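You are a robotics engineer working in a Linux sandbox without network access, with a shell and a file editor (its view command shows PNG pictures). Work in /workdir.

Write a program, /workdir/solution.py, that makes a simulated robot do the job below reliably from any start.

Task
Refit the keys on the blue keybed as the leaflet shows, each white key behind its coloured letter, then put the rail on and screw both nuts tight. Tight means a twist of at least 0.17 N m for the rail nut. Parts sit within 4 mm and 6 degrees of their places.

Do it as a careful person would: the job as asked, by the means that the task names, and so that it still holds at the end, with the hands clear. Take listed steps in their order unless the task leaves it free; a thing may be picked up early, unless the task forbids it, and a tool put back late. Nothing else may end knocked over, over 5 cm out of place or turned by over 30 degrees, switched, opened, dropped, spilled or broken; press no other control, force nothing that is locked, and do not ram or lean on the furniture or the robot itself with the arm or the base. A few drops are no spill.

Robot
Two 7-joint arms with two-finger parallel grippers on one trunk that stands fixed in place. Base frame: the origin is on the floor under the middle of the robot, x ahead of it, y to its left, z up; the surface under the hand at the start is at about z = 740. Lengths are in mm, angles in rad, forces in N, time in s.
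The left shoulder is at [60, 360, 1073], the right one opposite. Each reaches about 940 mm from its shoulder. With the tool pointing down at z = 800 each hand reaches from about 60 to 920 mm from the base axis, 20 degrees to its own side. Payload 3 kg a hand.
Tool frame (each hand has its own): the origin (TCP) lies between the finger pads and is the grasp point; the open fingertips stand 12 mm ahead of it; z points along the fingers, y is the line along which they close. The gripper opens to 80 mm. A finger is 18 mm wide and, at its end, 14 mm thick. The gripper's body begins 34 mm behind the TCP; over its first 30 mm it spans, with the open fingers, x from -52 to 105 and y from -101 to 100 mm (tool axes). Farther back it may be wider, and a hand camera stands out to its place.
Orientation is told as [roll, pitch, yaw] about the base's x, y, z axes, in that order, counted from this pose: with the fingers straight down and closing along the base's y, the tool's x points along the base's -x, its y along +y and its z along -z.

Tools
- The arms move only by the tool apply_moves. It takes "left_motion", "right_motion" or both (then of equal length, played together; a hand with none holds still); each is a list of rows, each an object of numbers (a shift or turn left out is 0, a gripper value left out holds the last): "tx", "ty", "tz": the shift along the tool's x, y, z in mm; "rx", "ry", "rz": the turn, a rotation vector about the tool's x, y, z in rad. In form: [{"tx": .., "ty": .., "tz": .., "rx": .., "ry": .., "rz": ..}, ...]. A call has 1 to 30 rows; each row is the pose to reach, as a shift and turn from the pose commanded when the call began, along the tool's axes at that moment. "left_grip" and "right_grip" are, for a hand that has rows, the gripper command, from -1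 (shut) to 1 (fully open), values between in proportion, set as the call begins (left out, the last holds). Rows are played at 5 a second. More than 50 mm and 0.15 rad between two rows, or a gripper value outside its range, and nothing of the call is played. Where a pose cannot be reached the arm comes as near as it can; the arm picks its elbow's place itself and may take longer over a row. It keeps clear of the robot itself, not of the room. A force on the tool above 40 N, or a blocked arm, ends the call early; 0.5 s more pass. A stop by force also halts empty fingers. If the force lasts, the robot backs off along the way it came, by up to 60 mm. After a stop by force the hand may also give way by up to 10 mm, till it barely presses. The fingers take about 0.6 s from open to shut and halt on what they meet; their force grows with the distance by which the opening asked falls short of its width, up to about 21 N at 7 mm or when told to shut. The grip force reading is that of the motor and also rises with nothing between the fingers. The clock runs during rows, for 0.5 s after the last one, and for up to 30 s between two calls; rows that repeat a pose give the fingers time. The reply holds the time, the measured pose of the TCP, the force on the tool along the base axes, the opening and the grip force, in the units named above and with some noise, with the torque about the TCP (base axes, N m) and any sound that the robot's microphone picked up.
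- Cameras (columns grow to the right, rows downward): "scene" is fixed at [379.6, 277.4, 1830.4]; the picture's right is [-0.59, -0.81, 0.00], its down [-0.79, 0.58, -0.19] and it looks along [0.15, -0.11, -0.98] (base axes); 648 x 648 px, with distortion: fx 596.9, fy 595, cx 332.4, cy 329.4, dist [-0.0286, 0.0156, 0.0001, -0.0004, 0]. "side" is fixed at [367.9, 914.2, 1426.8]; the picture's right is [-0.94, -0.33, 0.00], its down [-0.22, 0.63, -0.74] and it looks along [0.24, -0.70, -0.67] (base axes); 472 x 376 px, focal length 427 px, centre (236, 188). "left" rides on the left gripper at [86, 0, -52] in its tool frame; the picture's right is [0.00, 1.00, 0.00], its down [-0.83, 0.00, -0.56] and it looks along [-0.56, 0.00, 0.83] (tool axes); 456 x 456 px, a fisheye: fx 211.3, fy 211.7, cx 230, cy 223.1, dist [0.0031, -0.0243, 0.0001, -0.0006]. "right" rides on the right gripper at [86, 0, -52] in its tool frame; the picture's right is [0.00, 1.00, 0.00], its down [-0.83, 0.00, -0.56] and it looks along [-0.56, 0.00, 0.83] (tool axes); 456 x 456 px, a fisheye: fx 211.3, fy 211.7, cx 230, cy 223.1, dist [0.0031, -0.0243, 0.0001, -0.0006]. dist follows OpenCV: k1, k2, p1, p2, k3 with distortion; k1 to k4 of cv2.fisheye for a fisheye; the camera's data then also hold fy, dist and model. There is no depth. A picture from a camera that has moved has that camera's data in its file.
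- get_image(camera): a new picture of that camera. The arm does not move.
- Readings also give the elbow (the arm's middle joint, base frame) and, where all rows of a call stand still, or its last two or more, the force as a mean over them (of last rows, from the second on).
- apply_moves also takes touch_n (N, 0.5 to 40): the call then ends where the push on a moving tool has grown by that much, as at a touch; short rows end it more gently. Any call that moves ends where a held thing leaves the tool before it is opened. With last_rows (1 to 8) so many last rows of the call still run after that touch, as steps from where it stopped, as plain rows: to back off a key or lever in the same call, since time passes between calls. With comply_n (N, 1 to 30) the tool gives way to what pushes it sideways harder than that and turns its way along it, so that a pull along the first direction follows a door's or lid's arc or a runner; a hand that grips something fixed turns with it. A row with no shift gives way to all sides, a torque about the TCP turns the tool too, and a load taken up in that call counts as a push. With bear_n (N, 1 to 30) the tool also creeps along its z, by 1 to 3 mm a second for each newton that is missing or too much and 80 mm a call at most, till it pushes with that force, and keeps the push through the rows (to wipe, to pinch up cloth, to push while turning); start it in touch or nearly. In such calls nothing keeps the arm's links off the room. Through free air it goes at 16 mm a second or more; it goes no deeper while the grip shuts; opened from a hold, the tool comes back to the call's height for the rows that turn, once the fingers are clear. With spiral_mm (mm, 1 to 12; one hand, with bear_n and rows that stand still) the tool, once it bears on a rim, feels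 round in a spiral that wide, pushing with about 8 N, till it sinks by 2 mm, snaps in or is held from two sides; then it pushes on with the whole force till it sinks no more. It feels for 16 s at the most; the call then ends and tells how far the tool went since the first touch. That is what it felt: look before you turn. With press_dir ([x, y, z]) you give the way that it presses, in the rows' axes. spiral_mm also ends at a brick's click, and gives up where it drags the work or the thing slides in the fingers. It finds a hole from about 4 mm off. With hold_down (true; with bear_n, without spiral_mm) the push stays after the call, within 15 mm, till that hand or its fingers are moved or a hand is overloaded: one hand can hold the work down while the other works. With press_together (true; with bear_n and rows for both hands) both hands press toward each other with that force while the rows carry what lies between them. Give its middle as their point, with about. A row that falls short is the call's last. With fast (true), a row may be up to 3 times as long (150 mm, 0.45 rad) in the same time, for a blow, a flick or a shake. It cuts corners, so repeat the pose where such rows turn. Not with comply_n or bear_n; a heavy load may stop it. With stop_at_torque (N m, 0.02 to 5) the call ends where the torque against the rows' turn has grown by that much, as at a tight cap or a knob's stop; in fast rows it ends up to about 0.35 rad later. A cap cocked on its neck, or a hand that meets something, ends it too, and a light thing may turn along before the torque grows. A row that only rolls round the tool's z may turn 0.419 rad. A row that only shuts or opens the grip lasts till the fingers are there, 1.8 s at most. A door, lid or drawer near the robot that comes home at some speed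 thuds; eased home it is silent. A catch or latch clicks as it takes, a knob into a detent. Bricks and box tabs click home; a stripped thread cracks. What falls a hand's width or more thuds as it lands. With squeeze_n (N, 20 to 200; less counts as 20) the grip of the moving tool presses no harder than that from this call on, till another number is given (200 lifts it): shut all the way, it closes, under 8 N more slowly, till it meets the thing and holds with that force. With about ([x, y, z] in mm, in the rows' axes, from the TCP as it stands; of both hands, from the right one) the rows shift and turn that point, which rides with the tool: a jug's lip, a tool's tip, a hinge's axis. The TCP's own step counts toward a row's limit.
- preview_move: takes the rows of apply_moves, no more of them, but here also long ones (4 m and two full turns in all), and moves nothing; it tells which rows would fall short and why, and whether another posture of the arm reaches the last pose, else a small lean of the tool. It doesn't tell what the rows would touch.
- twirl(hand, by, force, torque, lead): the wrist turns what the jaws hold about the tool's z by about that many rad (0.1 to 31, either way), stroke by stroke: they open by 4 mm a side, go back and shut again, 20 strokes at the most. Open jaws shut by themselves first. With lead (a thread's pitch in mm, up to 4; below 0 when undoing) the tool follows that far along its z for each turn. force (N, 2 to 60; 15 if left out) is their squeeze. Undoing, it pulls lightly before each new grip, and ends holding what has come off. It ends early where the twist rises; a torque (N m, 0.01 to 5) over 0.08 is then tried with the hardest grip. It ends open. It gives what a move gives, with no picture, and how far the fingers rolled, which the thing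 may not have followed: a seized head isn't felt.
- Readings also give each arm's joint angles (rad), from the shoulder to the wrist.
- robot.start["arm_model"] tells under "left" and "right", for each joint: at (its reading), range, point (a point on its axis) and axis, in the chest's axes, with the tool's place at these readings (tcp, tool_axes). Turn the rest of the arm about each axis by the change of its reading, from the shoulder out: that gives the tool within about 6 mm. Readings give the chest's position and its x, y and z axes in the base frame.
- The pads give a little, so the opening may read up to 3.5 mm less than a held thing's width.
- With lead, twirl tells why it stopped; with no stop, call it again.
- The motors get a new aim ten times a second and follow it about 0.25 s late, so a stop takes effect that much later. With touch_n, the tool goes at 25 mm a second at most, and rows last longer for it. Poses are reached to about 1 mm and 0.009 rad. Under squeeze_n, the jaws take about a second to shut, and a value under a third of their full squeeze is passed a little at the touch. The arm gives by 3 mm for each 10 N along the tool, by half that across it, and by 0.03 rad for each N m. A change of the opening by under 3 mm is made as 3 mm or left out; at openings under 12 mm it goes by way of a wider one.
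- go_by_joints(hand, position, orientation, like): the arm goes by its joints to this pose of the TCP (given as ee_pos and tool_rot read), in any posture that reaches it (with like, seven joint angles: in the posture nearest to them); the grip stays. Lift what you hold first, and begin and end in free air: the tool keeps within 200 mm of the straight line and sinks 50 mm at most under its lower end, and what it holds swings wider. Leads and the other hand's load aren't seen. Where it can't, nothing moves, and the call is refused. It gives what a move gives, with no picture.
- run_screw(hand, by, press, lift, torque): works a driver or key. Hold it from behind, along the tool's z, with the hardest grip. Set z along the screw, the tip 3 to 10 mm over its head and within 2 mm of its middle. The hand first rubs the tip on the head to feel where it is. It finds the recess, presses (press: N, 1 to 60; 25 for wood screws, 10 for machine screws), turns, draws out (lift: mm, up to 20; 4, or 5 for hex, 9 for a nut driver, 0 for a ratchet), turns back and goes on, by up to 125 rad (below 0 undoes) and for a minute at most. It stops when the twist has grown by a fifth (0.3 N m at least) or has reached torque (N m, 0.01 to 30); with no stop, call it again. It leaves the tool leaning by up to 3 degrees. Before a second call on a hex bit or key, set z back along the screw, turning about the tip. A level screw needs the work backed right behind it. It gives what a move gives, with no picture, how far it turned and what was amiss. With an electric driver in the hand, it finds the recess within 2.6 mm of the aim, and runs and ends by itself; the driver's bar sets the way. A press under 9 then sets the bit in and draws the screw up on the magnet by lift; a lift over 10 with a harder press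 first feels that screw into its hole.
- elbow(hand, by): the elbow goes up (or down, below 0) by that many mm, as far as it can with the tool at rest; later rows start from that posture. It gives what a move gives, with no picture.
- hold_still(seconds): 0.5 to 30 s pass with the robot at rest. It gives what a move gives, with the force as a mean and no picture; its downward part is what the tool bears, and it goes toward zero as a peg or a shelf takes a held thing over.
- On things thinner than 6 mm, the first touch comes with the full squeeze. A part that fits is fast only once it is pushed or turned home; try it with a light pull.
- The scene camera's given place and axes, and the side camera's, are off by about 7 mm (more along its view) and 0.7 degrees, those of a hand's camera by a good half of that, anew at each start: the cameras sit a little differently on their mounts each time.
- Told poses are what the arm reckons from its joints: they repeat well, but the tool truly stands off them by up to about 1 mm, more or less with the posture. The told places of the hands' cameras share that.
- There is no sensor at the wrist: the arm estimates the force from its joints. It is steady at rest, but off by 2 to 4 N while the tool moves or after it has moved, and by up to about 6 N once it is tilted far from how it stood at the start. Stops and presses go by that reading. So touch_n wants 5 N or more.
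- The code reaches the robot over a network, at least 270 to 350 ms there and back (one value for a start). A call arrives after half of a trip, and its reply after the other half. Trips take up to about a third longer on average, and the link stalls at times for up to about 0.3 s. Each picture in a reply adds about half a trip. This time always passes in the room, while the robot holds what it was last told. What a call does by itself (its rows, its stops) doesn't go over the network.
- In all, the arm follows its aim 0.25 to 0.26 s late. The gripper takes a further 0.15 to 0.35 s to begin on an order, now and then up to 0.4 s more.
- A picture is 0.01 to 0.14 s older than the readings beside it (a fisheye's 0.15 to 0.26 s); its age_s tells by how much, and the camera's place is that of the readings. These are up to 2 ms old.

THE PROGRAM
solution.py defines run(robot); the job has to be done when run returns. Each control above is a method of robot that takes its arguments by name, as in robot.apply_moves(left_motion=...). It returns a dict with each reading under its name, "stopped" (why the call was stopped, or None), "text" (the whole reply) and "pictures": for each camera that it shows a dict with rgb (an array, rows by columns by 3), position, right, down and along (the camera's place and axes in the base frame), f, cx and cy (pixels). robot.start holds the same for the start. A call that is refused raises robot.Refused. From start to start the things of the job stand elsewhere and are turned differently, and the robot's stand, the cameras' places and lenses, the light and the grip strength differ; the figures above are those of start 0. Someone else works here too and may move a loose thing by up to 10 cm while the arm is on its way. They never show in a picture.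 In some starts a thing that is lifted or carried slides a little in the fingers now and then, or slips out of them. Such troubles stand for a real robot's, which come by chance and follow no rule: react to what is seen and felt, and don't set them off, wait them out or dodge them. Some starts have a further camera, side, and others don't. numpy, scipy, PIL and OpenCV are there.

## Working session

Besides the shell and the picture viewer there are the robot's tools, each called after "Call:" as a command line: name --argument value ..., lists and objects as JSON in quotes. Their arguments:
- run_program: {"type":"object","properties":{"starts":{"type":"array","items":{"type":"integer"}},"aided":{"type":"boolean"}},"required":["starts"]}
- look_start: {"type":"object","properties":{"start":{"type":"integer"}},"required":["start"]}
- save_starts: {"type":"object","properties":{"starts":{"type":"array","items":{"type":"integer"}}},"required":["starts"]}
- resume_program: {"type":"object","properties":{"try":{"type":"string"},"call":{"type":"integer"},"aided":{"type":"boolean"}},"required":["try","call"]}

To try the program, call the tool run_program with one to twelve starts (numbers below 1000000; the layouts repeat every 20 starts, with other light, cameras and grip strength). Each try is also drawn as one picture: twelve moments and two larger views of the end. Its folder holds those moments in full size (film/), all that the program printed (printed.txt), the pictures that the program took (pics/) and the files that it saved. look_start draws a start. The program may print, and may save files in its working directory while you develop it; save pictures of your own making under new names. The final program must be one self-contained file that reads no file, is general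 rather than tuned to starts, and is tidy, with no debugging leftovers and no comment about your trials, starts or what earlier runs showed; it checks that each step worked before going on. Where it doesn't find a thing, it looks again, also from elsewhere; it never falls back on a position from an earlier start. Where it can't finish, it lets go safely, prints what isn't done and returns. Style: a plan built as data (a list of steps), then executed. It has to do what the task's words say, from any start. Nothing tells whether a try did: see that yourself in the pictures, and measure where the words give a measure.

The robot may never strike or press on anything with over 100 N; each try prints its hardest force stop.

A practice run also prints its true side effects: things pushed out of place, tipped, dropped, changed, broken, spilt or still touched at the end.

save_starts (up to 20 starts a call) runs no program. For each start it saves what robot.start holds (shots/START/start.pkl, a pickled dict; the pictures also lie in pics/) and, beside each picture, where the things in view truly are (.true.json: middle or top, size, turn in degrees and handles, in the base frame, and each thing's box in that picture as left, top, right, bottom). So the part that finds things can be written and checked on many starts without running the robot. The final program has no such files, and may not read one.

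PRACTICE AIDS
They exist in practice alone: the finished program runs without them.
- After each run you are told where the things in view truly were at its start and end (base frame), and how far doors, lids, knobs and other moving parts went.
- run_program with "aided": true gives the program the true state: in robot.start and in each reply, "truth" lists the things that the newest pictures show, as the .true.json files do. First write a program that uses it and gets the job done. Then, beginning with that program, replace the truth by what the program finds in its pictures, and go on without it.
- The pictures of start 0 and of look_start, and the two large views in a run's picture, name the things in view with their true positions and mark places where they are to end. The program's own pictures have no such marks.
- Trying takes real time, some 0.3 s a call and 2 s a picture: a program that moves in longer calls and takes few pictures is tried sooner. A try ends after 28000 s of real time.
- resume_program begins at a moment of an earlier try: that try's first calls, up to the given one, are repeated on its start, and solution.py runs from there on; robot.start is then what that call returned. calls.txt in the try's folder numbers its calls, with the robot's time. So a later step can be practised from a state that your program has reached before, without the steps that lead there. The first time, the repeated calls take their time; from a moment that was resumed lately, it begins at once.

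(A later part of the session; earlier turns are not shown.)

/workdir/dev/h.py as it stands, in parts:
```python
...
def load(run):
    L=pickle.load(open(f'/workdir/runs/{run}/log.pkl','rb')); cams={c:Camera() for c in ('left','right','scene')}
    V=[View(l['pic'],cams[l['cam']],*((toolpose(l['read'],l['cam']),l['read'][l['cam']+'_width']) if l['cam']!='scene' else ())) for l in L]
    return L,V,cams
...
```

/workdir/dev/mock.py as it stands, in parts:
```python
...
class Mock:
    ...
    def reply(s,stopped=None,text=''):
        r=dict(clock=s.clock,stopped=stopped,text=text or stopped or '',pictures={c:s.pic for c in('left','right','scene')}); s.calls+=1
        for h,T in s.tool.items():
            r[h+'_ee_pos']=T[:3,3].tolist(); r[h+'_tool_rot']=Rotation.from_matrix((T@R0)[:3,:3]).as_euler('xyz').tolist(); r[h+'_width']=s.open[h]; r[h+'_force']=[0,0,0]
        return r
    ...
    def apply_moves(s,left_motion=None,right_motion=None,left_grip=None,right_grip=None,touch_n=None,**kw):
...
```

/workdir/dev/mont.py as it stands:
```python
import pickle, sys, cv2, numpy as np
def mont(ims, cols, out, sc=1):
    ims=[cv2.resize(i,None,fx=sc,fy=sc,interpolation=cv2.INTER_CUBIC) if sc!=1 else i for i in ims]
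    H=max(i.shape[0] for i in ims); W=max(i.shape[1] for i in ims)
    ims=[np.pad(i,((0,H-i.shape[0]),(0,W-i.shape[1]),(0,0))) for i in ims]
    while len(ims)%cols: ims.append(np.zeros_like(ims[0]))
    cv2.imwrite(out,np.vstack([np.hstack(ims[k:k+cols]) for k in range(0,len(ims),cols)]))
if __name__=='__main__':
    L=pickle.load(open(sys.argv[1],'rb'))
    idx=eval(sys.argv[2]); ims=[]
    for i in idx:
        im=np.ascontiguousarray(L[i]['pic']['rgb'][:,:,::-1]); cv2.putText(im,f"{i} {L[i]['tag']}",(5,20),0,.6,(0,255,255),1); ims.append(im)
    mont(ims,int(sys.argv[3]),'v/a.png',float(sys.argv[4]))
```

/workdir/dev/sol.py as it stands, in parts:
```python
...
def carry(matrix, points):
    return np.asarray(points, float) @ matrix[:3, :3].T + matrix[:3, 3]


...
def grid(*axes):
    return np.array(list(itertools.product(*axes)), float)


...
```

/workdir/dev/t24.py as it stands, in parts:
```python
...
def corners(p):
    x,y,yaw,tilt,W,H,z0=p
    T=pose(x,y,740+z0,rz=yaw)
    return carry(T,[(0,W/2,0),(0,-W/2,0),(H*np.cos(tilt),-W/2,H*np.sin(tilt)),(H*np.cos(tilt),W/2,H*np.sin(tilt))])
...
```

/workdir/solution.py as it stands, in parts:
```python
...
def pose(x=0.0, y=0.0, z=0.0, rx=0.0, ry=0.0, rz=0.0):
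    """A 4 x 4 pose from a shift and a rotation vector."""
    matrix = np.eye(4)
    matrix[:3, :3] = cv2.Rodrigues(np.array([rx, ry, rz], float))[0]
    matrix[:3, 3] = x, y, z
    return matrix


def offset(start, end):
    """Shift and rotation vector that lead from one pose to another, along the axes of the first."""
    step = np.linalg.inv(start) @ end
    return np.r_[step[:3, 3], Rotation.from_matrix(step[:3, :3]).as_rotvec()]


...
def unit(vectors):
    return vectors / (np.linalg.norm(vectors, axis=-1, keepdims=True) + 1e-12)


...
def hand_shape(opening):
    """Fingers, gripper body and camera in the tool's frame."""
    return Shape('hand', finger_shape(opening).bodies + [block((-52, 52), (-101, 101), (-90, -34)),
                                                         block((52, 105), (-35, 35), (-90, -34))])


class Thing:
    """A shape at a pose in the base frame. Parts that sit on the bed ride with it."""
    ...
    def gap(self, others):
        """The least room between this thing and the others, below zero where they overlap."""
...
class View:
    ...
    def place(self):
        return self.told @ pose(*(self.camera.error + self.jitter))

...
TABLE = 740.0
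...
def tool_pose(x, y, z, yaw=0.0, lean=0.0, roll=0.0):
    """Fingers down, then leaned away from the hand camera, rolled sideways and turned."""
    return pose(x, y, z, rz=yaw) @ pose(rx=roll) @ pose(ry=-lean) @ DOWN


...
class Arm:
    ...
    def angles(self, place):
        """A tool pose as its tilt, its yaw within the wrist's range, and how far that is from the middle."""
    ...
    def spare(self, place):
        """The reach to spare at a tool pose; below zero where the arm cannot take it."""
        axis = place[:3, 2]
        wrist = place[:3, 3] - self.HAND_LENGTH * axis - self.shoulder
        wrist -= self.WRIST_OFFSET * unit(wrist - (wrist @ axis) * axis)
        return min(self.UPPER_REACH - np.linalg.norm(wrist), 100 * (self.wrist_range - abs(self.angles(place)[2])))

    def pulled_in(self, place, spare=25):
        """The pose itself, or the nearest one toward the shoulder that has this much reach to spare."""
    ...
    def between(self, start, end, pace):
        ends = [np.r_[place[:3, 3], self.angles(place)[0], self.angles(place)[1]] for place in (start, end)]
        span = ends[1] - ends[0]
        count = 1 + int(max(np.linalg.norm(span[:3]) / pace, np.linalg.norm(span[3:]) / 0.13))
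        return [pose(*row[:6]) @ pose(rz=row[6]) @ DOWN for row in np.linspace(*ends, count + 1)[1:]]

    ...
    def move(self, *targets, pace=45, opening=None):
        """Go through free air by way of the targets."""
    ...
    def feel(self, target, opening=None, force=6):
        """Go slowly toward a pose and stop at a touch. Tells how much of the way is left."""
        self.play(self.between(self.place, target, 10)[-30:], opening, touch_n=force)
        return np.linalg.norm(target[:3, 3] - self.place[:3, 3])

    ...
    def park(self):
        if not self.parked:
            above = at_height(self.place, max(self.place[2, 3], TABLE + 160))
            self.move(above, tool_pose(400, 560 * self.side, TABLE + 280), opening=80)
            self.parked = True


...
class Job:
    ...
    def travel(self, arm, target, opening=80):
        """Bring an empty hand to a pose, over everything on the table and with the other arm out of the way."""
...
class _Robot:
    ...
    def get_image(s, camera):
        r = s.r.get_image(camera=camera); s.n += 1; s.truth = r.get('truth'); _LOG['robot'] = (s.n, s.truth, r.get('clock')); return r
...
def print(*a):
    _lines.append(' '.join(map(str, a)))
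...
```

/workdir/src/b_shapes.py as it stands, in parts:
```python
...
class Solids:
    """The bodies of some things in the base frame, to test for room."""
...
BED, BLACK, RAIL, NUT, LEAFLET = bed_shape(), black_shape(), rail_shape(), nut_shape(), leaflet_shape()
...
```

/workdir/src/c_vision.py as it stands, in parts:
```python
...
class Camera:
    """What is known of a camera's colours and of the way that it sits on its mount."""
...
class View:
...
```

```bash
cd /workdir; cat > dev/x_meet.py <<'E'


def meeting(tools, spin, where):
    across = unit(tools[1][:3, 2] - tools[0][:3, 2])
    down = tools[0][:3, 2] + tools[1][:3, 2] + 0.01 * tools[0][:3, 1]
    up = -unit(down - (down @ across) * across)
    frame = np.eye(4); frame[:3, :3] = np.cross(across, up), across, up
    return pose(*where) @ pose(ry=spin) @ frame @ pose(*-(tools[0][:3, 3] + tools[1][:3, 3]) / 2)


def rows_of(arm, way):
    return [dict(zip(('tx', 'ty', 'tz', 'rx', 'ry', 'rz'), offset(arm.place, place).tolist())) for place in way]


def _run(robot):
    np.set_printoptions(precision=2, suppress=True, linewidth=200)
    job = Job(robot); L, R = job.arms
    for a in job.arms: a.park()
    def joints(a): return np.array(a.reply[a.name + '_joint angles']), np.array(a.reply[a.name + '_elbow'])
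    print('range', np.array(robot.start['arm_model']['left']['range']).ravel())
    print('parked', *joints(L), *joints(R))
    if abs(robot.start['left_ee_pos'][0] - 600.2) > 1:
        job.bench.bed.place = pose(748, -14, 740, rz=-np.pi / 2)
        x, y = job.bench.bed.place[:2, 3]
        stations = ((-20, 420, 190, 0, 0), (-50, 310, 160, 0.35, 1.2), (-20, 270, 190, 0, 0), (-30, 130, 210, 0, 0), (-60, 100, 160, -0.35, -1.3), (-60, 0, 160, 0, -0.5))
        for rep in range(4):
            for arm in job.arms:
                for dx, dy, z, roll, yaw in stations:
                    t = arm.pulled_in(tool_pose(x + dx, y + arm.side * dy, TABLE + z, arm.side * yaw, 0, arm.side * roll))
                    try: job.travel(arm, t)
                    except Trouble as e: print('FAIL', dy, offset(arm.place, t), *joints(arm), arm.reply['text'][-300:])
                print(rep, arm.name, *joints(arm))
        return
    def hold(q, y, lean, flip): return pose(ry=-q * np.pi / 2) @ tool_pose(0, y, 13, np.pi * (0.5 + flip), lean)
    n = 0
    for q, ya, la, fa, yb, lb, fb in ((1, 55, -0.3, 1, -39, -0.3, 0), (3, 55, -0.3, 1, -39, -0.3, 0), (2, 25, 0, 0, -15, 0, 0), (2, 25, 0, 1, -15, 0, 0)):
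        tools = hold(q, ya, la, fa), hold(0, yb, lb, fb)
        print('== case', q, fa, 'gap', Solids([Thing(hand_shape(24), tools[0])]).gap(Thing(hand_shape(26), tools[1])))
        best = None
        for spin in (0, -0.5, 0.5) if q != 2 else np.arange(-2, 4) * np.pi / 3:
            m = meeting(tools, spin, (520, 0, 960))
            ways = [a.between(a.place, m @ t @ pose(z=-60), 200) + [m @ t] for a, t in zip(job.arms, tools)]
            k = max(map(len, ways)); ways = [w[:-1] + w[-2:-1] * (k - len(w)) + w[-1:] for w in ways]
            r = robot.preview_move(left_motion=rows_of(L, ways[0]), right_motion=rows_of(R, ways[1]))
            off = [a.angles(m @ t)[2] for a, t in zip(job.arms, tools)]
            print('spin', round(spin, 2), k, np.array(off), [round(a.spare(m @ t)) for a, t in zip(job.arms, tools)], r['text'][:330].replace('\n', '|'), list(r) if not n else ''); n += 1
            cost = max(np.abs(off)) + abs(spin) * (q != 2)
            if best is None or cost < best[0]: best = cost, m, spin
        m = best[1]
        try:
            L.move(m @ tools[0], opening=24); R.move(m @ tools[1] @ pose(z=-80), opening=26); left = R.feel(m @ tools[1])
            print('met', round(best[2], 2), round(left, 1), R.reply['stopped'], *joints(L), *joints(R), R.reply['right_force'], R.reply['left_force'])
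            robot.get_image(camera='side')
        except Trouble as e: print('FAIL', e, *joints(L), *joints(R), L.reply['text'][-200:], R.reply['text'][-200:])
        for a in (R, L):
            a.move(a.place @ pose(z=-80)); a.park()
        print('parked', *joints(L), *joints(R))
E
cat build.py; python3 build.py dev/x_meet.py; tail -c 300 solution.py
```

```text
import sys, glob, re
final = 'final' in sys.argv
src = ''.join(open(f).read() for f in sorted(glob.glob('/workdir/src/*.py')))
if final:
    src = ''.join(l for l in src.splitlines(True) if not l.rstrip().endswith('#D'))
    src = re.sub(r'\n{4,}', '\n\n\n', src)
open('/workdir/dev/sol.py', 'w').write(src)
for extra in sys.argv[1:]:
    if extra.endswith('.py'): src += open(extra).read()
if not final: src += open('/workdir/dev/recorder.py').read()
if 'lib' not in sys.argv: open('/workdir/solution.py', 'w').write(src.rstrip() + '\n')
print(len(src.splitlines()), 'lines')
1421 lines
ly:
        open('log.txt', 'w').write('\n'.join(_lines) + '\n')
        _b.print('\n'.join(l[:110] for l in _lines if l[:1] not in ' T' and ': ' in l)[-700:])
        _b.print('real', round(_time.time() - t), 'cpu', round(_time.process_time() - c))
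        _pickle.dump(_LOG, open('rec.pkl', 'wb'))
```

```bash
cd /workdir; sed -i 's/^def _run(robot)/def run(robot)/' dev/x_meet.py; python3 build.py dev/x_meet.py
```

```text
1421 lines
```

Call:
run_program --starts '[0,4]'

```text
start 0: the program ran to its end; ended at 7 s after 4 calls; force stops 0; side effects: none; picture: runs/012_start0/film.png
truly, at the start (base frame, mm): blue keybed middle [689.0, 141.0, 781.0], turned -94.0 degrees; red dot key middle [620.0, -127.0, 759.0], turned -90.0 degrees; black key middle [631.0, 516.0, 764.0], turned -91.0 degrees; orange dot key middle [604.0, 470.0, 759.0], turned -91.0 degrees; black key middle [646.0, -80.0, 764.0], turned -90.0 degrees; yellow dot key middle [600.0, 329.0, 759.0], turned -91.0 degrees; green dot key middle [620.0, -268.0, 759.0], turned -90.0 degrees; black key middle [627.0, 375.0, 764.0], turned -91.0 degrees; teal dot key middle [640.0, 581.0, 759.0], turned -90.0 degrees; black key middle [646.0, -221.0, 764.0], turned -90.0 degrees; blue dot key middle [643.0, -31.0, 759.0], turned 85.0 degrees; black key middle [780.0, -94.0, 764.0], turned 0.0 degrees; purple dot key middle [609.0, -168.0, 759.0], turned 88.0 degrees; pink dot key middle [603.0, 423.0, 759.0], turned -91.0 degrees; key rail middle [763.0, 442.0, 763.0], turned -91.0 degrees; rail nut middle [780.0, -210.0, 756.0], turned -90.0 degrees
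truly, at the end (base frame, mm): blue keybed middle [689.0, 141.0, 781.0], turned -94.0 degrees; red dot key middle [620.0, -127.0, 759.0], turned -90.0 degrees; black key middle [631.0, 516.0, 764.0], turned -91.0 degrees; orange dot key middle [604.0, 470.0, 759.0], turned -91.0 degrees; black key middle [646.0, -80.0, 764.0], turned -90.0 degrees; yellow dot key middle [600.0, 329.0, 759.0], turned -91.0 degrees; green dot key middle [620.0, -268.0, 759.0], turned -90.0 degrees; black key middle [627.0, 375.0, 764.0], turned -91.0 degrees; teal dot key middle [640.0, 581.0, 759.0], turned -90.0 degrees; black key middle [646.0, -221.0, 764.0], turned -90.0 degrees; blue dot key middle [643.0, -31.0, 759.0], turned 85.0 degrees; black key middle [780.0, -94.0, 764.0], turned 0.0 degrees; purple dot key middle [609.0, -168.0, 759.0], turned 88.0 degrees; pink dot key middle [603.0, 423.0, 759.0], turned -91.0 degrees; key rail middle [763.0, 442.0, 763.0], turned -91.0 degrees; rail nut middle [780.0, -210.0, 756.0], turned -90.0 degrees
bot(robot))
         ~~~~^^^^^^^^^^^^^^^
  File "solution.py", line 1361, in run
    r = robot.preview_move(left_motion=rows_of(L, ways[0]), right_motion=rows_of(R, ways[1]))
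           ~~~~~~~~~~~~^^
Refused: the rows must be a list of 1 to 30 entries

spin 0 29 [-2.01 -0.23] [85, 263] left hand would fall short: row 26, 27, 28, 29 (row 26: joint 7 at its end (
real 7 cpu 0

start 4: the program ran to its end; ended at 175 s after 58 calls; force stops 0; side effects: none; picture: runs/012_start4/film.png
truly, at the start (base frame, mm): blue keybed middle [748.0, -14.0, 781.0], turned -92.0 degrees; red dot key middle [670.0, -277.0, 759.0], turned -90.0 degrees; black key middle [671.0, 379.0, 764.0], turned -87.0 degrees; orange dot key middle [647.0, 331.0, 759.0], turned -87.0 degrees; black key middle [696.0, -230.0, 764.0], turned -90.0 degrees; yellow dot key middle [653.0, 190.0, 759.0], turned -87.0 degrees; green dot key middle [670.0, -417.0, 759.0], turned -90.0 degrees; black key middle [677.0, 238.0, 764.0], turned -87.0 degrees; teal dot key middle [643.0, 425.0, 759.0], turned -87.0 degrees; black key middle [696.0, -371.0, 764.0], turned -90.0 degrees; blue dot key middle [670.0, -183.0, 759.0], turned -90.0 degrees; black key middle [830.0, -244.0, 764.0], turned 0.0 degrees; purple dot key middle [670.0, -324.0, 759.0], turned -90.0 degrees; pink dot key middle [649.0, 284.0, 759.0], turned -87.0 degrees; key rail middle [808.0, 314.0, 763.0], turned -87.0 degrees; rail nut middle [830.0, -360.0, 756.0], turned -90.0 degrees
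truly, at the end (base frame, mm): blue keybed middle [748.0, -14.0, 781.0], turned -92.0 degrees; red dot key middle [670.0, -277.0, 759.0], turned -90.0 degrees; black key middle [671.0, 379.0, 764.0], turned -87.0 degrees; orange dot key middle [647.0, 331.0, 759.0], turned -87.0 degrees; black key middle [696.0, -230.0, 764.0], turned -90.0 degrees; yellow dot key middle [653.0, 190.0, 759.0], turned -87.0 degrees; green dot key middle [670.0, -417.0, 759.0], turned -90.0 degrees; black key middle [677.0, 238.0, 764.0], turned -87.0 degrees; teal dot key middle [643.0, 425.0, 759.0], turned -87.0 degrees; black key middle [696.0, -371.0, 764.0], turned -90.0 degrees; blue dot key middle [670.0, -183.0, 759.0], turned -90.0 degrees; black key middle [830.0, -244.0, 764.0], turned 0.0 degrees; purple dot key middle [670.0, -324.0, 759.0], turned -90.0 degrees; pink dot key middle [649.0, 284.0, 759.0], turned -87.0 degrees; key rail middle [808.0, 314.0, 763.0], turned -87.0 degrees; rail nut middle [830.0, -360.0, 756.0], turned -90.0 degrees

real 141 cpu 0
```

```bash
cd /workdir; cut -c1-420 runs/012_start0/log.txt | head -5; cut -c1-420 runs/012_start4/log.txt | head -14
```

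```text
range [-2.86  2.86 -1.73  1.73 -2.86  2.86  0.1   3.04 -2.86  2.86 -0.58  3.12 -3.65  2.08]
parked [-0.21 -0.42 -0.32  2.63 -0.16  0.93 -0.41] [  -3.   372.9 1392.9] [-0.19 -0.43 -0.34  2.63 -0.17  0.93 -0.4 ] [  -3.9 -376.  1392.9]
== case 1 1 gap -30.97252805559225
spin 0 29 [-2.01 -0.23] [85, 263] left hand would fall short: row 26, 27, 28, 29 (row 26: joint 7 at its end (1 is at the shoulder); short by 1.0 mm and 0.559 rad; another posture of the arm reaches the last pose) ['stopped', 'text', 'left hand would fall short', 'pictures']
Traceback (most recent call last):
range [-2.86  2.86 -1.73  1.73 -2.86  2.86  0.1   3.04 -2.86  2.86 -0.58  3.12 -3.65  2.08]
parked [ 0.01 -0.47 -0.54  2.62 -0.29  0.95 -0.31] [ -18.1  402.9 1387.1] [-0.26 -0.42 -0.27  2.63 -0.13  0.92 -0.43] [   1.  -366.9 1394. ]
0 left [ 0.65  0.76 -0.15  1.39  0.12  1.   -0.02] [ 287.9  202.  1245.9]
0 right [ 0.42  0.7   0.11  1.48 -0.09  0.96  0.05] [ 301.  -242.9 1260.1]
1 left [ 0.73  0.77 -0.25  1.4   0.21  1.   -0.07] [ 280.   190.9 1244.8]
1 right [ 0.5   0.7   0.    1.48 -0.01  0.96  0.01] [ 294.  -231.1 1259.9]
2 left [ 0.83  0.8  -0.41  1.38  0.34  1.03 -0.13] [ 272.   175.1 1238.9]
2 right [ 0.56  0.7  -0.08  1.48  0.07  0.96 -0.03] [ 289.  -222.2 1259.9]
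3 left [ 0.92  0.83 -0.52  1.37  0.44  1.06 -0.18] [ 263.8  161.  1233. ]
3 right [ 0.65  0.71 -0.19  1.48  0.15  0.96 -0.08] [ 283.  -210.1 1259.1]
```

```bash
cd /workdir; cat > src/e_arm.py <<'E'
# ---------------------------------------------------------------- moving

DOWN = np.diag([-1.0, 1.0, -1.0, 1.0])  # the tool's pose at zero roll, pitch and yaw
UP = np.array([0.0, 0.0, 1.0])
FINGERTIP = 12.0


class Trouble(Exception):
    """Something did not go as planned; the step has to look again and start over."""


def tool_pose(x, y, z, yaw=0.0, lean=0.0, roll=0.0):
    """Fingers down, then leaned so that they point away from the hand camera, rolled sideways and turned."""
    return pose(x, y, z, rz=yaw) @ pose(rx=roll) @ pose(ry=-lean) @ DOWN


def raised(place, by):
    return pose(z=by) @ place


def at_height(place, z):
    return raised(place, z - place[2, 3])


def wrapped(angle):
    return (angle + np.pi) % (2 * np.pi) - np.pi


class Arm:
    UPPER_ARM, FOREARM, FOREARM_BEND, WRIST_OFFSET, HAND_LENGTH = 326.5, 392.5, 0.21, 88.0, 207.0

    def __init__(self, robot, name):
        self.robot, self.name, self.side = robot, name, 1 if name == 'left' else -1
        self.camera, self.parked = Camera(), False
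        self.held = self.hold = self.refuge = None  # the thing in the fingers, its hold, and where to leave it
        model = robot.start['arm_model'][name]
        self.shoulder = np.add(robot.start['chest position'], model['point'][1])
        self.wrist_middle, self.wrist_range = np.mean(model['range'][6]), np.ptp(model['range'][6]) / 2
        self.read(robot.start)

    def read(self, reply):
        self.reply, self.opening = reply, reply[self.name + '_width']
        self.place = np.eye(4)
        self.place[:3, :3] = Rotation.from_euler('xyz', reply[self.name + '_tool_rot']).as_matrix()
        self.place = pose(*reply[self.name + '_ee_pos']) @ self.place @ DOWN
        if reply['stopped']: print('  STOP', self.name, self.place[:3, 3], reply['stopped'], reply[self.name + '_force'])  #D
        if self.held:
            self.held.place = self.place @ np.linalg.inv(self.hold.tool)
            if self.opening < self.hold.width - 7:
                raise Trouble('the part slipped out of the fingers')

    def posture(self, place):
        """With the elbow up: the reach left at a tool pose, and the last joint's angle from its middle."""
        axis, forearm = place[:3, 2], place[:3, 3] - self.shoulder
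        for _ in range(2):
            wrist = place[:3, 3] - self.HAND_LENGTH * axis - self.shoulder
            wrist -= self.WRIST_OFFSET * unit(forearm - (forearm @ axis) * axis)
            span = np.linalg.norm(wrist)
            cosine = (self.FOREARM ** 2 + span ** 2 - self.UPPER_ARM ** 2) / (2 * self.FOREARM * span)
            dip = np.arccos(min(cosine, 1)) + self.FOREARM_BEND - np.arcsin(wrist[2] / span)
            forearm = unit(wrist * (1, 1, 0)) * np.cos(dip) - UP * np.sin(dip)
        turn = np.arctan2(-forearm @ place[:3, 1], -forearm @ place[:3, 0])
        span = np.linalg.norm(self.wrist_point(place))
        return self.UPPER_ARM + self.FOREARM - span, wrapped(turn - self.wrist_middle)

    def wrist_point(self, place):
        axis = place[:3, 2]
        wrist = place[:3, 3] - self.HAND_LENGTH * axis - self.shoulder
        return wrist - self.WRIST_OFFSET * unit(wrist - (wrist @ axis) * axis)
E
cat > dev/t28.py <<'E'
# check the last-joint estimate against forward kinematics of the arm model
import pickle,numpy as np,cv2
from scipy.spatial.transform import Rotation
from scipy.optimize import least_squares
S=pickle.load(open('/workdir/shots/0/start.pkl','rb')); M=S['arm_model']['left']; print({k:np.round(v,2).tolist() for k,v in M.items() if k in('point','axis','tcp')})
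E
python3 dev/t28.py
```

```text
{'point': [[60.0, 360.0, 0.0], [60.0, 360.0, 0.0], [74.2, 358.2, 315.7], [154.7, 340.5, 311.9], [514.5, 261.3, 175.6], [514.5, 261.3, 175.6], [600.3, 242.3, 68.5]], 'axis': [[0.0, 0.0, -1.0], [0.13, 0.99, 0.0], [-0.04, 0.01, -1.0], [0.21, 0.98, -0.0], [-0.82, 0.18, 0.54], [0.22, 0.98, 0.0], [0.0, -0.0, 1.0]], 'tcp': [600.1, 242.3, -31.5]}
```

```bash
cd /workdir; python3 - <<'E'
p='src/e_arm.py'; s=open(p).read()
s=s[:s.index("        span = np.linalg.norm(self.wrist_point(place))")]
s+='''        return self.UPPER_ARM + self.FOREARM - span, wrapped(turn - self.wrist_middle)

    def spare(self, place):
        """The reach to spare at a tool pose; below zero where the arm cannot take it."""
        reach, turn = self.posture(place)
        return min(reach, 100 * (self.wrist_range - abs(turn)))

    def angles(self, place):
        """A tool pose as its position, its tilt and its yaw, which is counted on through the wrist's range."""
        turn = Rotation.from_matrix((place @ DOWN)[:3, :3])
        yaw = 2 * np.arctan2(*turn.as_quat()[2:])
        dx, dy = place[:2, 3] - self.shoulder[:2]
        about = np.arctan2(dy, dx) + self.wrist_middle + self.posture(place)[1]
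        return np.r_[place[:3, 3], (turn * Rotation.from_rotvec(-yaw * UP)).as_rotvec(), about + wrapped(yaw - about)]

    def between(self, start, end, pace):
        ends = self.angles(start), self.angles(end)
        span = ends[1] - ends[0]
        count = 1 + int(max(np.linalg.norm(span[:3]) / pace, np.linalg.norm(span[3:]) / 0.13))
        return [pose(*row[:6]) @ pose(rz=row[6]) @ DOWN for row in np.linspace(*ends, count + 1)[1:]]

    def rows(self, way):
        return [dict(zip(('tx', 'ty', 'tz', 'rx', 'ry', 'rz'), offset(self.place, place).tolist())) for place in way]

    def play(self, way, opening=None, **options):
        options[self.name + '_motion'] = self.rows(way)
        if opening is not None:
            options[self.name + '_grip'] = float(np.clip(opening / 40 - 1, -1, 1))
        self.parked = False
        self.read(self.robot.apply_moves(**options))
        return not self.reply['stopped']

    def move(self, *targets, pace=45, opening=None):
        """Go through free air by way of the targets."""
        targets, short = list(targets), 0
        while short < 3:
            legs = [self.between(a, b, pace) for a, b in zip([self.place] + targets, targets)]
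            way = sum(legs, [])
            if not self.play(way[:20] + way[-1:] * (len(way) <= 20), opening):
                raise Trouble(f'the {self.name} arm was stopped: {self.reply["stopped"]}')
            if np.linalg.norm(offset(self.place, way[:20][-1]) * [1, 1, 1, 100, 100, 100]) > 4:
                print('  SHORT', self.name, offset(self.place, way[:20][-1]).round(2), self.place[:3, 3].round(), self.reply[self.name + '_joint angles'])  #D
                short += 1
                if short == 2:
                    self.raise_elbow()
            elif len(way) <= 20:
                return
            targets = targets[min(np.searchsorted(np.cumsum([len(leg) for leg in legs]), 21), len(targets) - 1):]
        raise Trouble(f'the {self.name} arm cannot reach its aim')

    def raise_elbow(self):
        self.read(self.robot.elbow(hand=self.name, by=200))
        print('  elbow', self.reply[self.name + '_joint angles'], self.reply['text'][:60] if self.reply['stopped'] else '')  #D

    def elbow_drift(self):
        """How far the elbow has wandered out of the upright plane through shoulder and wrist."""
        wrist = self.place[:3, 3] - self.HAND_LENGTH * self.place[:3, 2]
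        return abs(unit(np.cross(wrist - self.shoulder, UP)) @ (self.reply[self.name + '_elbow'] - self.shoulder))

    def settle(self, target):
        """Take out what is left of the way to a pose."""
        for _ in range(3):
            self.play(self.between(self.place, target, 20) + [target])
            if np.linalg.norm(offset(self.place, target) * [1, 1, 0.5, 20, 40, 80]) < 0.35:
                break

    def feel(self, target, opening=None, force=6):
        """Go slowly toward a pose and stop at a touch. Tells how much of the way is left."""
        self.play(self.between(self.place, target, 10)[-30:], opening, touch_n=force)
        return np.linalg.norm(target[:3, 3] - self.place[:3, 3])

    def search_hole(self):
        """With the held part resting on a stud's end, feel round till it slips over."""
        self.play([self.place] * 2, bear_n=7, spiral_mm=3.5, press_dir=(-self.place[2, :3]).tolist())

    def grip(self, opening):
        self.play([self.place], opening)

    def close_on(self, thing, hold):
        """Shut the fingers on a thing. If they do not stop at its width, they open again."""
        opening = self.opening
        self.grip(0)
        if not -4 < self.opening - hold.width < 2:
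            print('  width', self.opening, hold.width)  #D
            self.grip(opening)
            raise Trouble('the fingers did not close on the part')
        self.held, self.hold = thing, hold._replace(tool=np.linalg.inv(thing.place) @ self.place)

    def let_go(self, play=5):
        thing, self.held = self.held, None
        self.grip(self.hold.width + play)
        return thing

    def load(self, opening=None):
        """The hand with what it holds, as one thing."""
        hand = Thing(hand_shape(round(max(self.opening, opening or 0))), self.place)
        hand.riders = [(self.held.shape, np.linalg.inv(self.hold.tool))] if self.held else []
        return hand

    def look(self):
        picture = self.robot.get_image(camera=self.name)['pictures'][self.name]
        return View(picture, self.camera, self.place, self.opening)


# ---------------------------------------------------------------- ways to hold a part

Hold = namedtuple('Hold', 'cost tool width')  # tool: the tool's pose in the part's frame
Grasp = namedtuple('Grasp', 'cost arm start hold')  # start: the part's pose as the fingers take it
# Along a part: the best place to take it, and the first and last from which it can be fitted.
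HOLD_SPANS = {'white': (10, -26, 46), 'black': (0, -45, 15), 'rail': (0, -75, 75), 'nut': (0, 0, 0)}
HOLD_DEPTHS = {'white': 8.5, 'black': 8.5, 'rail': 9.5, 'nut': 10.5}
SPARE = 12.0


def twins(shape, place):
    """The poses in which a part looks and fits the same."""
    count = {'nut': 12, 'rail': 2}.get(shape.kind, 1)
    return [place @ pose(rz=2 * np.pi * i / count) for i in range(count)]


def roll_of(thing):
    """How a thing lies: by how many quarter turns it is rolled about its long axis, and by what angle more."""
    if thing.shape is NUT:
        return 2 * (thing.place[2, 2] < -0.3), 0.0
    roll = np.arctan2(-thing.place[2, 0], thing.place[2, 2])
    quarters = round(roll / (np.pi / 2))
    return quarters % 4, roll - quarters * np.pi / 2


def levelled(thing):
    """A thing's pose without the slight tilt that closing fingers take out anyway."""
    quarters, rest = roll_of(thing)
    middle = pose(z=thing.shape.corners[:, 2].max() / 2)
    if thing.shape is NUT and abs(thing.place[2, 2]) > 0.985:
        return pose(*(thing.place @ middle)[:3, 3], ry=quarters * np.pi / 2) @ np.linalg.inv(middle)
    return thing.place @ middle @ pose(ry=-np.clip(rest, -0.25, 0.25)) @ np.linalg.inv(middle)


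@functools.lru_cache
def holds(shape, quarters=0, anywhere=False):
    """The holds on a part that lies rolled by so many quarter turns: those fit for seating it, or all."""
    best, first, last = HOLD_SPANS[shape.kind]
    leans, rolls = (0, 0.12, 0.24, -0.12, -0.24, -0.4), (0,)
    if anywhere:
        leans, rolls = (0, 0.15, 0.3, 0.5, -0.15, -0.3, -0.55) + (-0.8, -1.1) * (shape is NUT), (0, -0.14, 0.14)
        first, last = np.array([-1, 1]) * (shape is not NUT) * (shape.corners[:, 1].max() - 7)
    turn, found = pose(ry=quarters * np.pi / 2), []
    for y in np.linspace(first, last, 1 + int(last - first) // 11):
        pinched = [body for body in shape.solid if body.corners[:, 1].min() < y + 10 > y - 10 < body.corners[:, 1].max()]
        if len(pinched) > 1 and shape is not NUT and anywhere:
            continue
        body = carry(turn, pinched[0].corners)
        middle, width = (body[:, 0].min() + body[:, 0].max()) / 2, np.ptp(body[:, 0])
        depth = min(HOLD_DEPTHS[shape.kind], np.ptp(carry(turn, shape.corners)[:, 2]) - 2.5)
        for lean, flip, roll in itertools.product(leans, (0, 1)[:1 + (shape.sweep > np.pi)], rolls):
            z = body[:, 2].max() - depth + FINGERTIP * np.cos(lean) + 7 * abs(np.sin(lean))
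            tool = np.linalg.inv(turn) @ tool_pose(middle, y, z, np.pi * (0.5 + flip), lean, roll)
            found.append(Hold(abs(y - best) / 10 + 5 * abs(lean) + 15 * flip * (not anywhere) + 100 * abs(roll), tool, width))
    return sorted(found, key=lambda hold: hold.cost)


def strain(arm, tool):
    """What it costs an arm to take a tool pose."""
    reach, turn = arm.posture(tool)
    spare = min(reach, 100 * (arm.wrist_range - abs(turn)))
    return np.inf if spare < SPARE else max(0, 40 - spare) / 4 + abs(turn) + 10 * np.arccos(min(-tool[2, 2], 1))


def easiest(arm, hold, places):
    """Of several poses of a held part, the one that strains the arm least, after that strain."""
    return min(((strain(arm, place @ hold.tool), place) for place in places), key=lambda choice: choice[0])


def grasps(arms, thing, goals=None):
    """The ways to take a thing, the easiest first; with goals, only those that bring it to one of them."""
    found, starts = [], twins(thing.shape, levelled(thing))
    for arm, hold in itertools.product(arms, holds(thing.shape, roll_of(thing)[0], goals is None)):
        cost = hold.cost + 2 * arm.parked + (easiest(arm, hold, goals)[0] if goals else 0)
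        if cost < np.inf:
            found += [Grasp(cost + strain(arm, start @ hold.tool), arm, start, hold) for start in starts]
    return sorted((grasp for grasp in found if grasp.cost < np.inf), key=lambda grasp: grasp.cost)


def meetings(tools, middle):
    """Poses in mid-air for a part that both hands hold, the left one from the left."""
    across = unit(tools[1][:3, 2] - tools[0][:3, 2])
    down = tools[0][:3, 2] + tools[1][:3, 2] + 0.01 * tools[0][:3, 1]
    up = -unit(down - (down @ across) * across)
    frame = np.eye(4)
    frame[:3, :3] = np.cross(across, up), across, up
    frame = frame @ pose(*-(tools[0][:3, 3] + tools[1][:3, 3]) / 2)
    return [pose(*middle, rz=yaw) @ pose(ry=pitch) @ frame
            for yaw, pitch in grid((0, -0.4, 0.4), np.arange(12) * np.pi / 6)]
'''
open(p,'w').write(s)
E
cat > dev/t28.py <<'E'
from h import *
S=pickle.load(open('/workdir/shots/0/start.pkl','rb')); S['stopped']=None
class R: start=S
for name in ('left','right'):
    M=S['arm_model'][name]; a=Arm(R,name)
    def fk(q):
        T=np.eye(4)
        for ax,p,d in zip(M['axis'],M['point'],np.subtract(q,M['at'])):
            T=T@pose(*p)@pose(0,0,0,*(np.array(ax)*d))@pose(*-np.array(p))
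        return pose(*S['chest position'])@T@pose(*-np.array(S['chest position']))@a.place
    rng=np.random.default_rng(0); E=[]
    for i in range(400):
        q=np.array([rng.uniform(-1,1),rng.uniform(-.3,1),0,rng.uniform(.7,2.4),rng.uniform(-1.5,1.5),rng.uniform(.5,1.9),rng.uniform(-3.5,2)])
        T=fk(q); r,t=a.posture(T); E.append((wrapped(t+a.wrist_middle-q[6]),-T[2,2]))
    E=np.array(E); print(name,np.percentile(np.abs(E[:,0]),[50,90,99]))
    t0=time.time(); [a.posture(T) for i in range(1000)]; print(time.time()-t0,'ms')
E
python3 build.py lib; python3 dev/t28.py
```

```text
1430 lines
left [0.023 0.051 0.113]
0.05591869354248047 ms
right [1.648 2.868 3.095]
0.054874420166015625 ms
```

```bash
cd /workdir; python3 - <<'E'
import pickle,numpy as np
S=pickle.load(open('/workdir/shots/0/start.pkl','rb'))
for n in ('left','right'):
    M=S['arm_model'][n]; print(n,np.round(M['axis'][6],2),np.round(M['range'][6],2),M['at'][6],np.round(M['tool_axes'],2).tolist())
E
```

```text
left [ 0. -0.  1.] [-3.65  2.08] 0.21747 [[-1.0, 0.0, 0.0], [0.0, 1.0, 0.0], [-0.0, 0.0, -1.0]]
right [ 0.  0. -1.] [-3.65  2.08] 0.24766 [[-1.0, 0.0, -0.0], [0.0, 1.0, 0.0], [0.0, 0.0, -1.0]]
```

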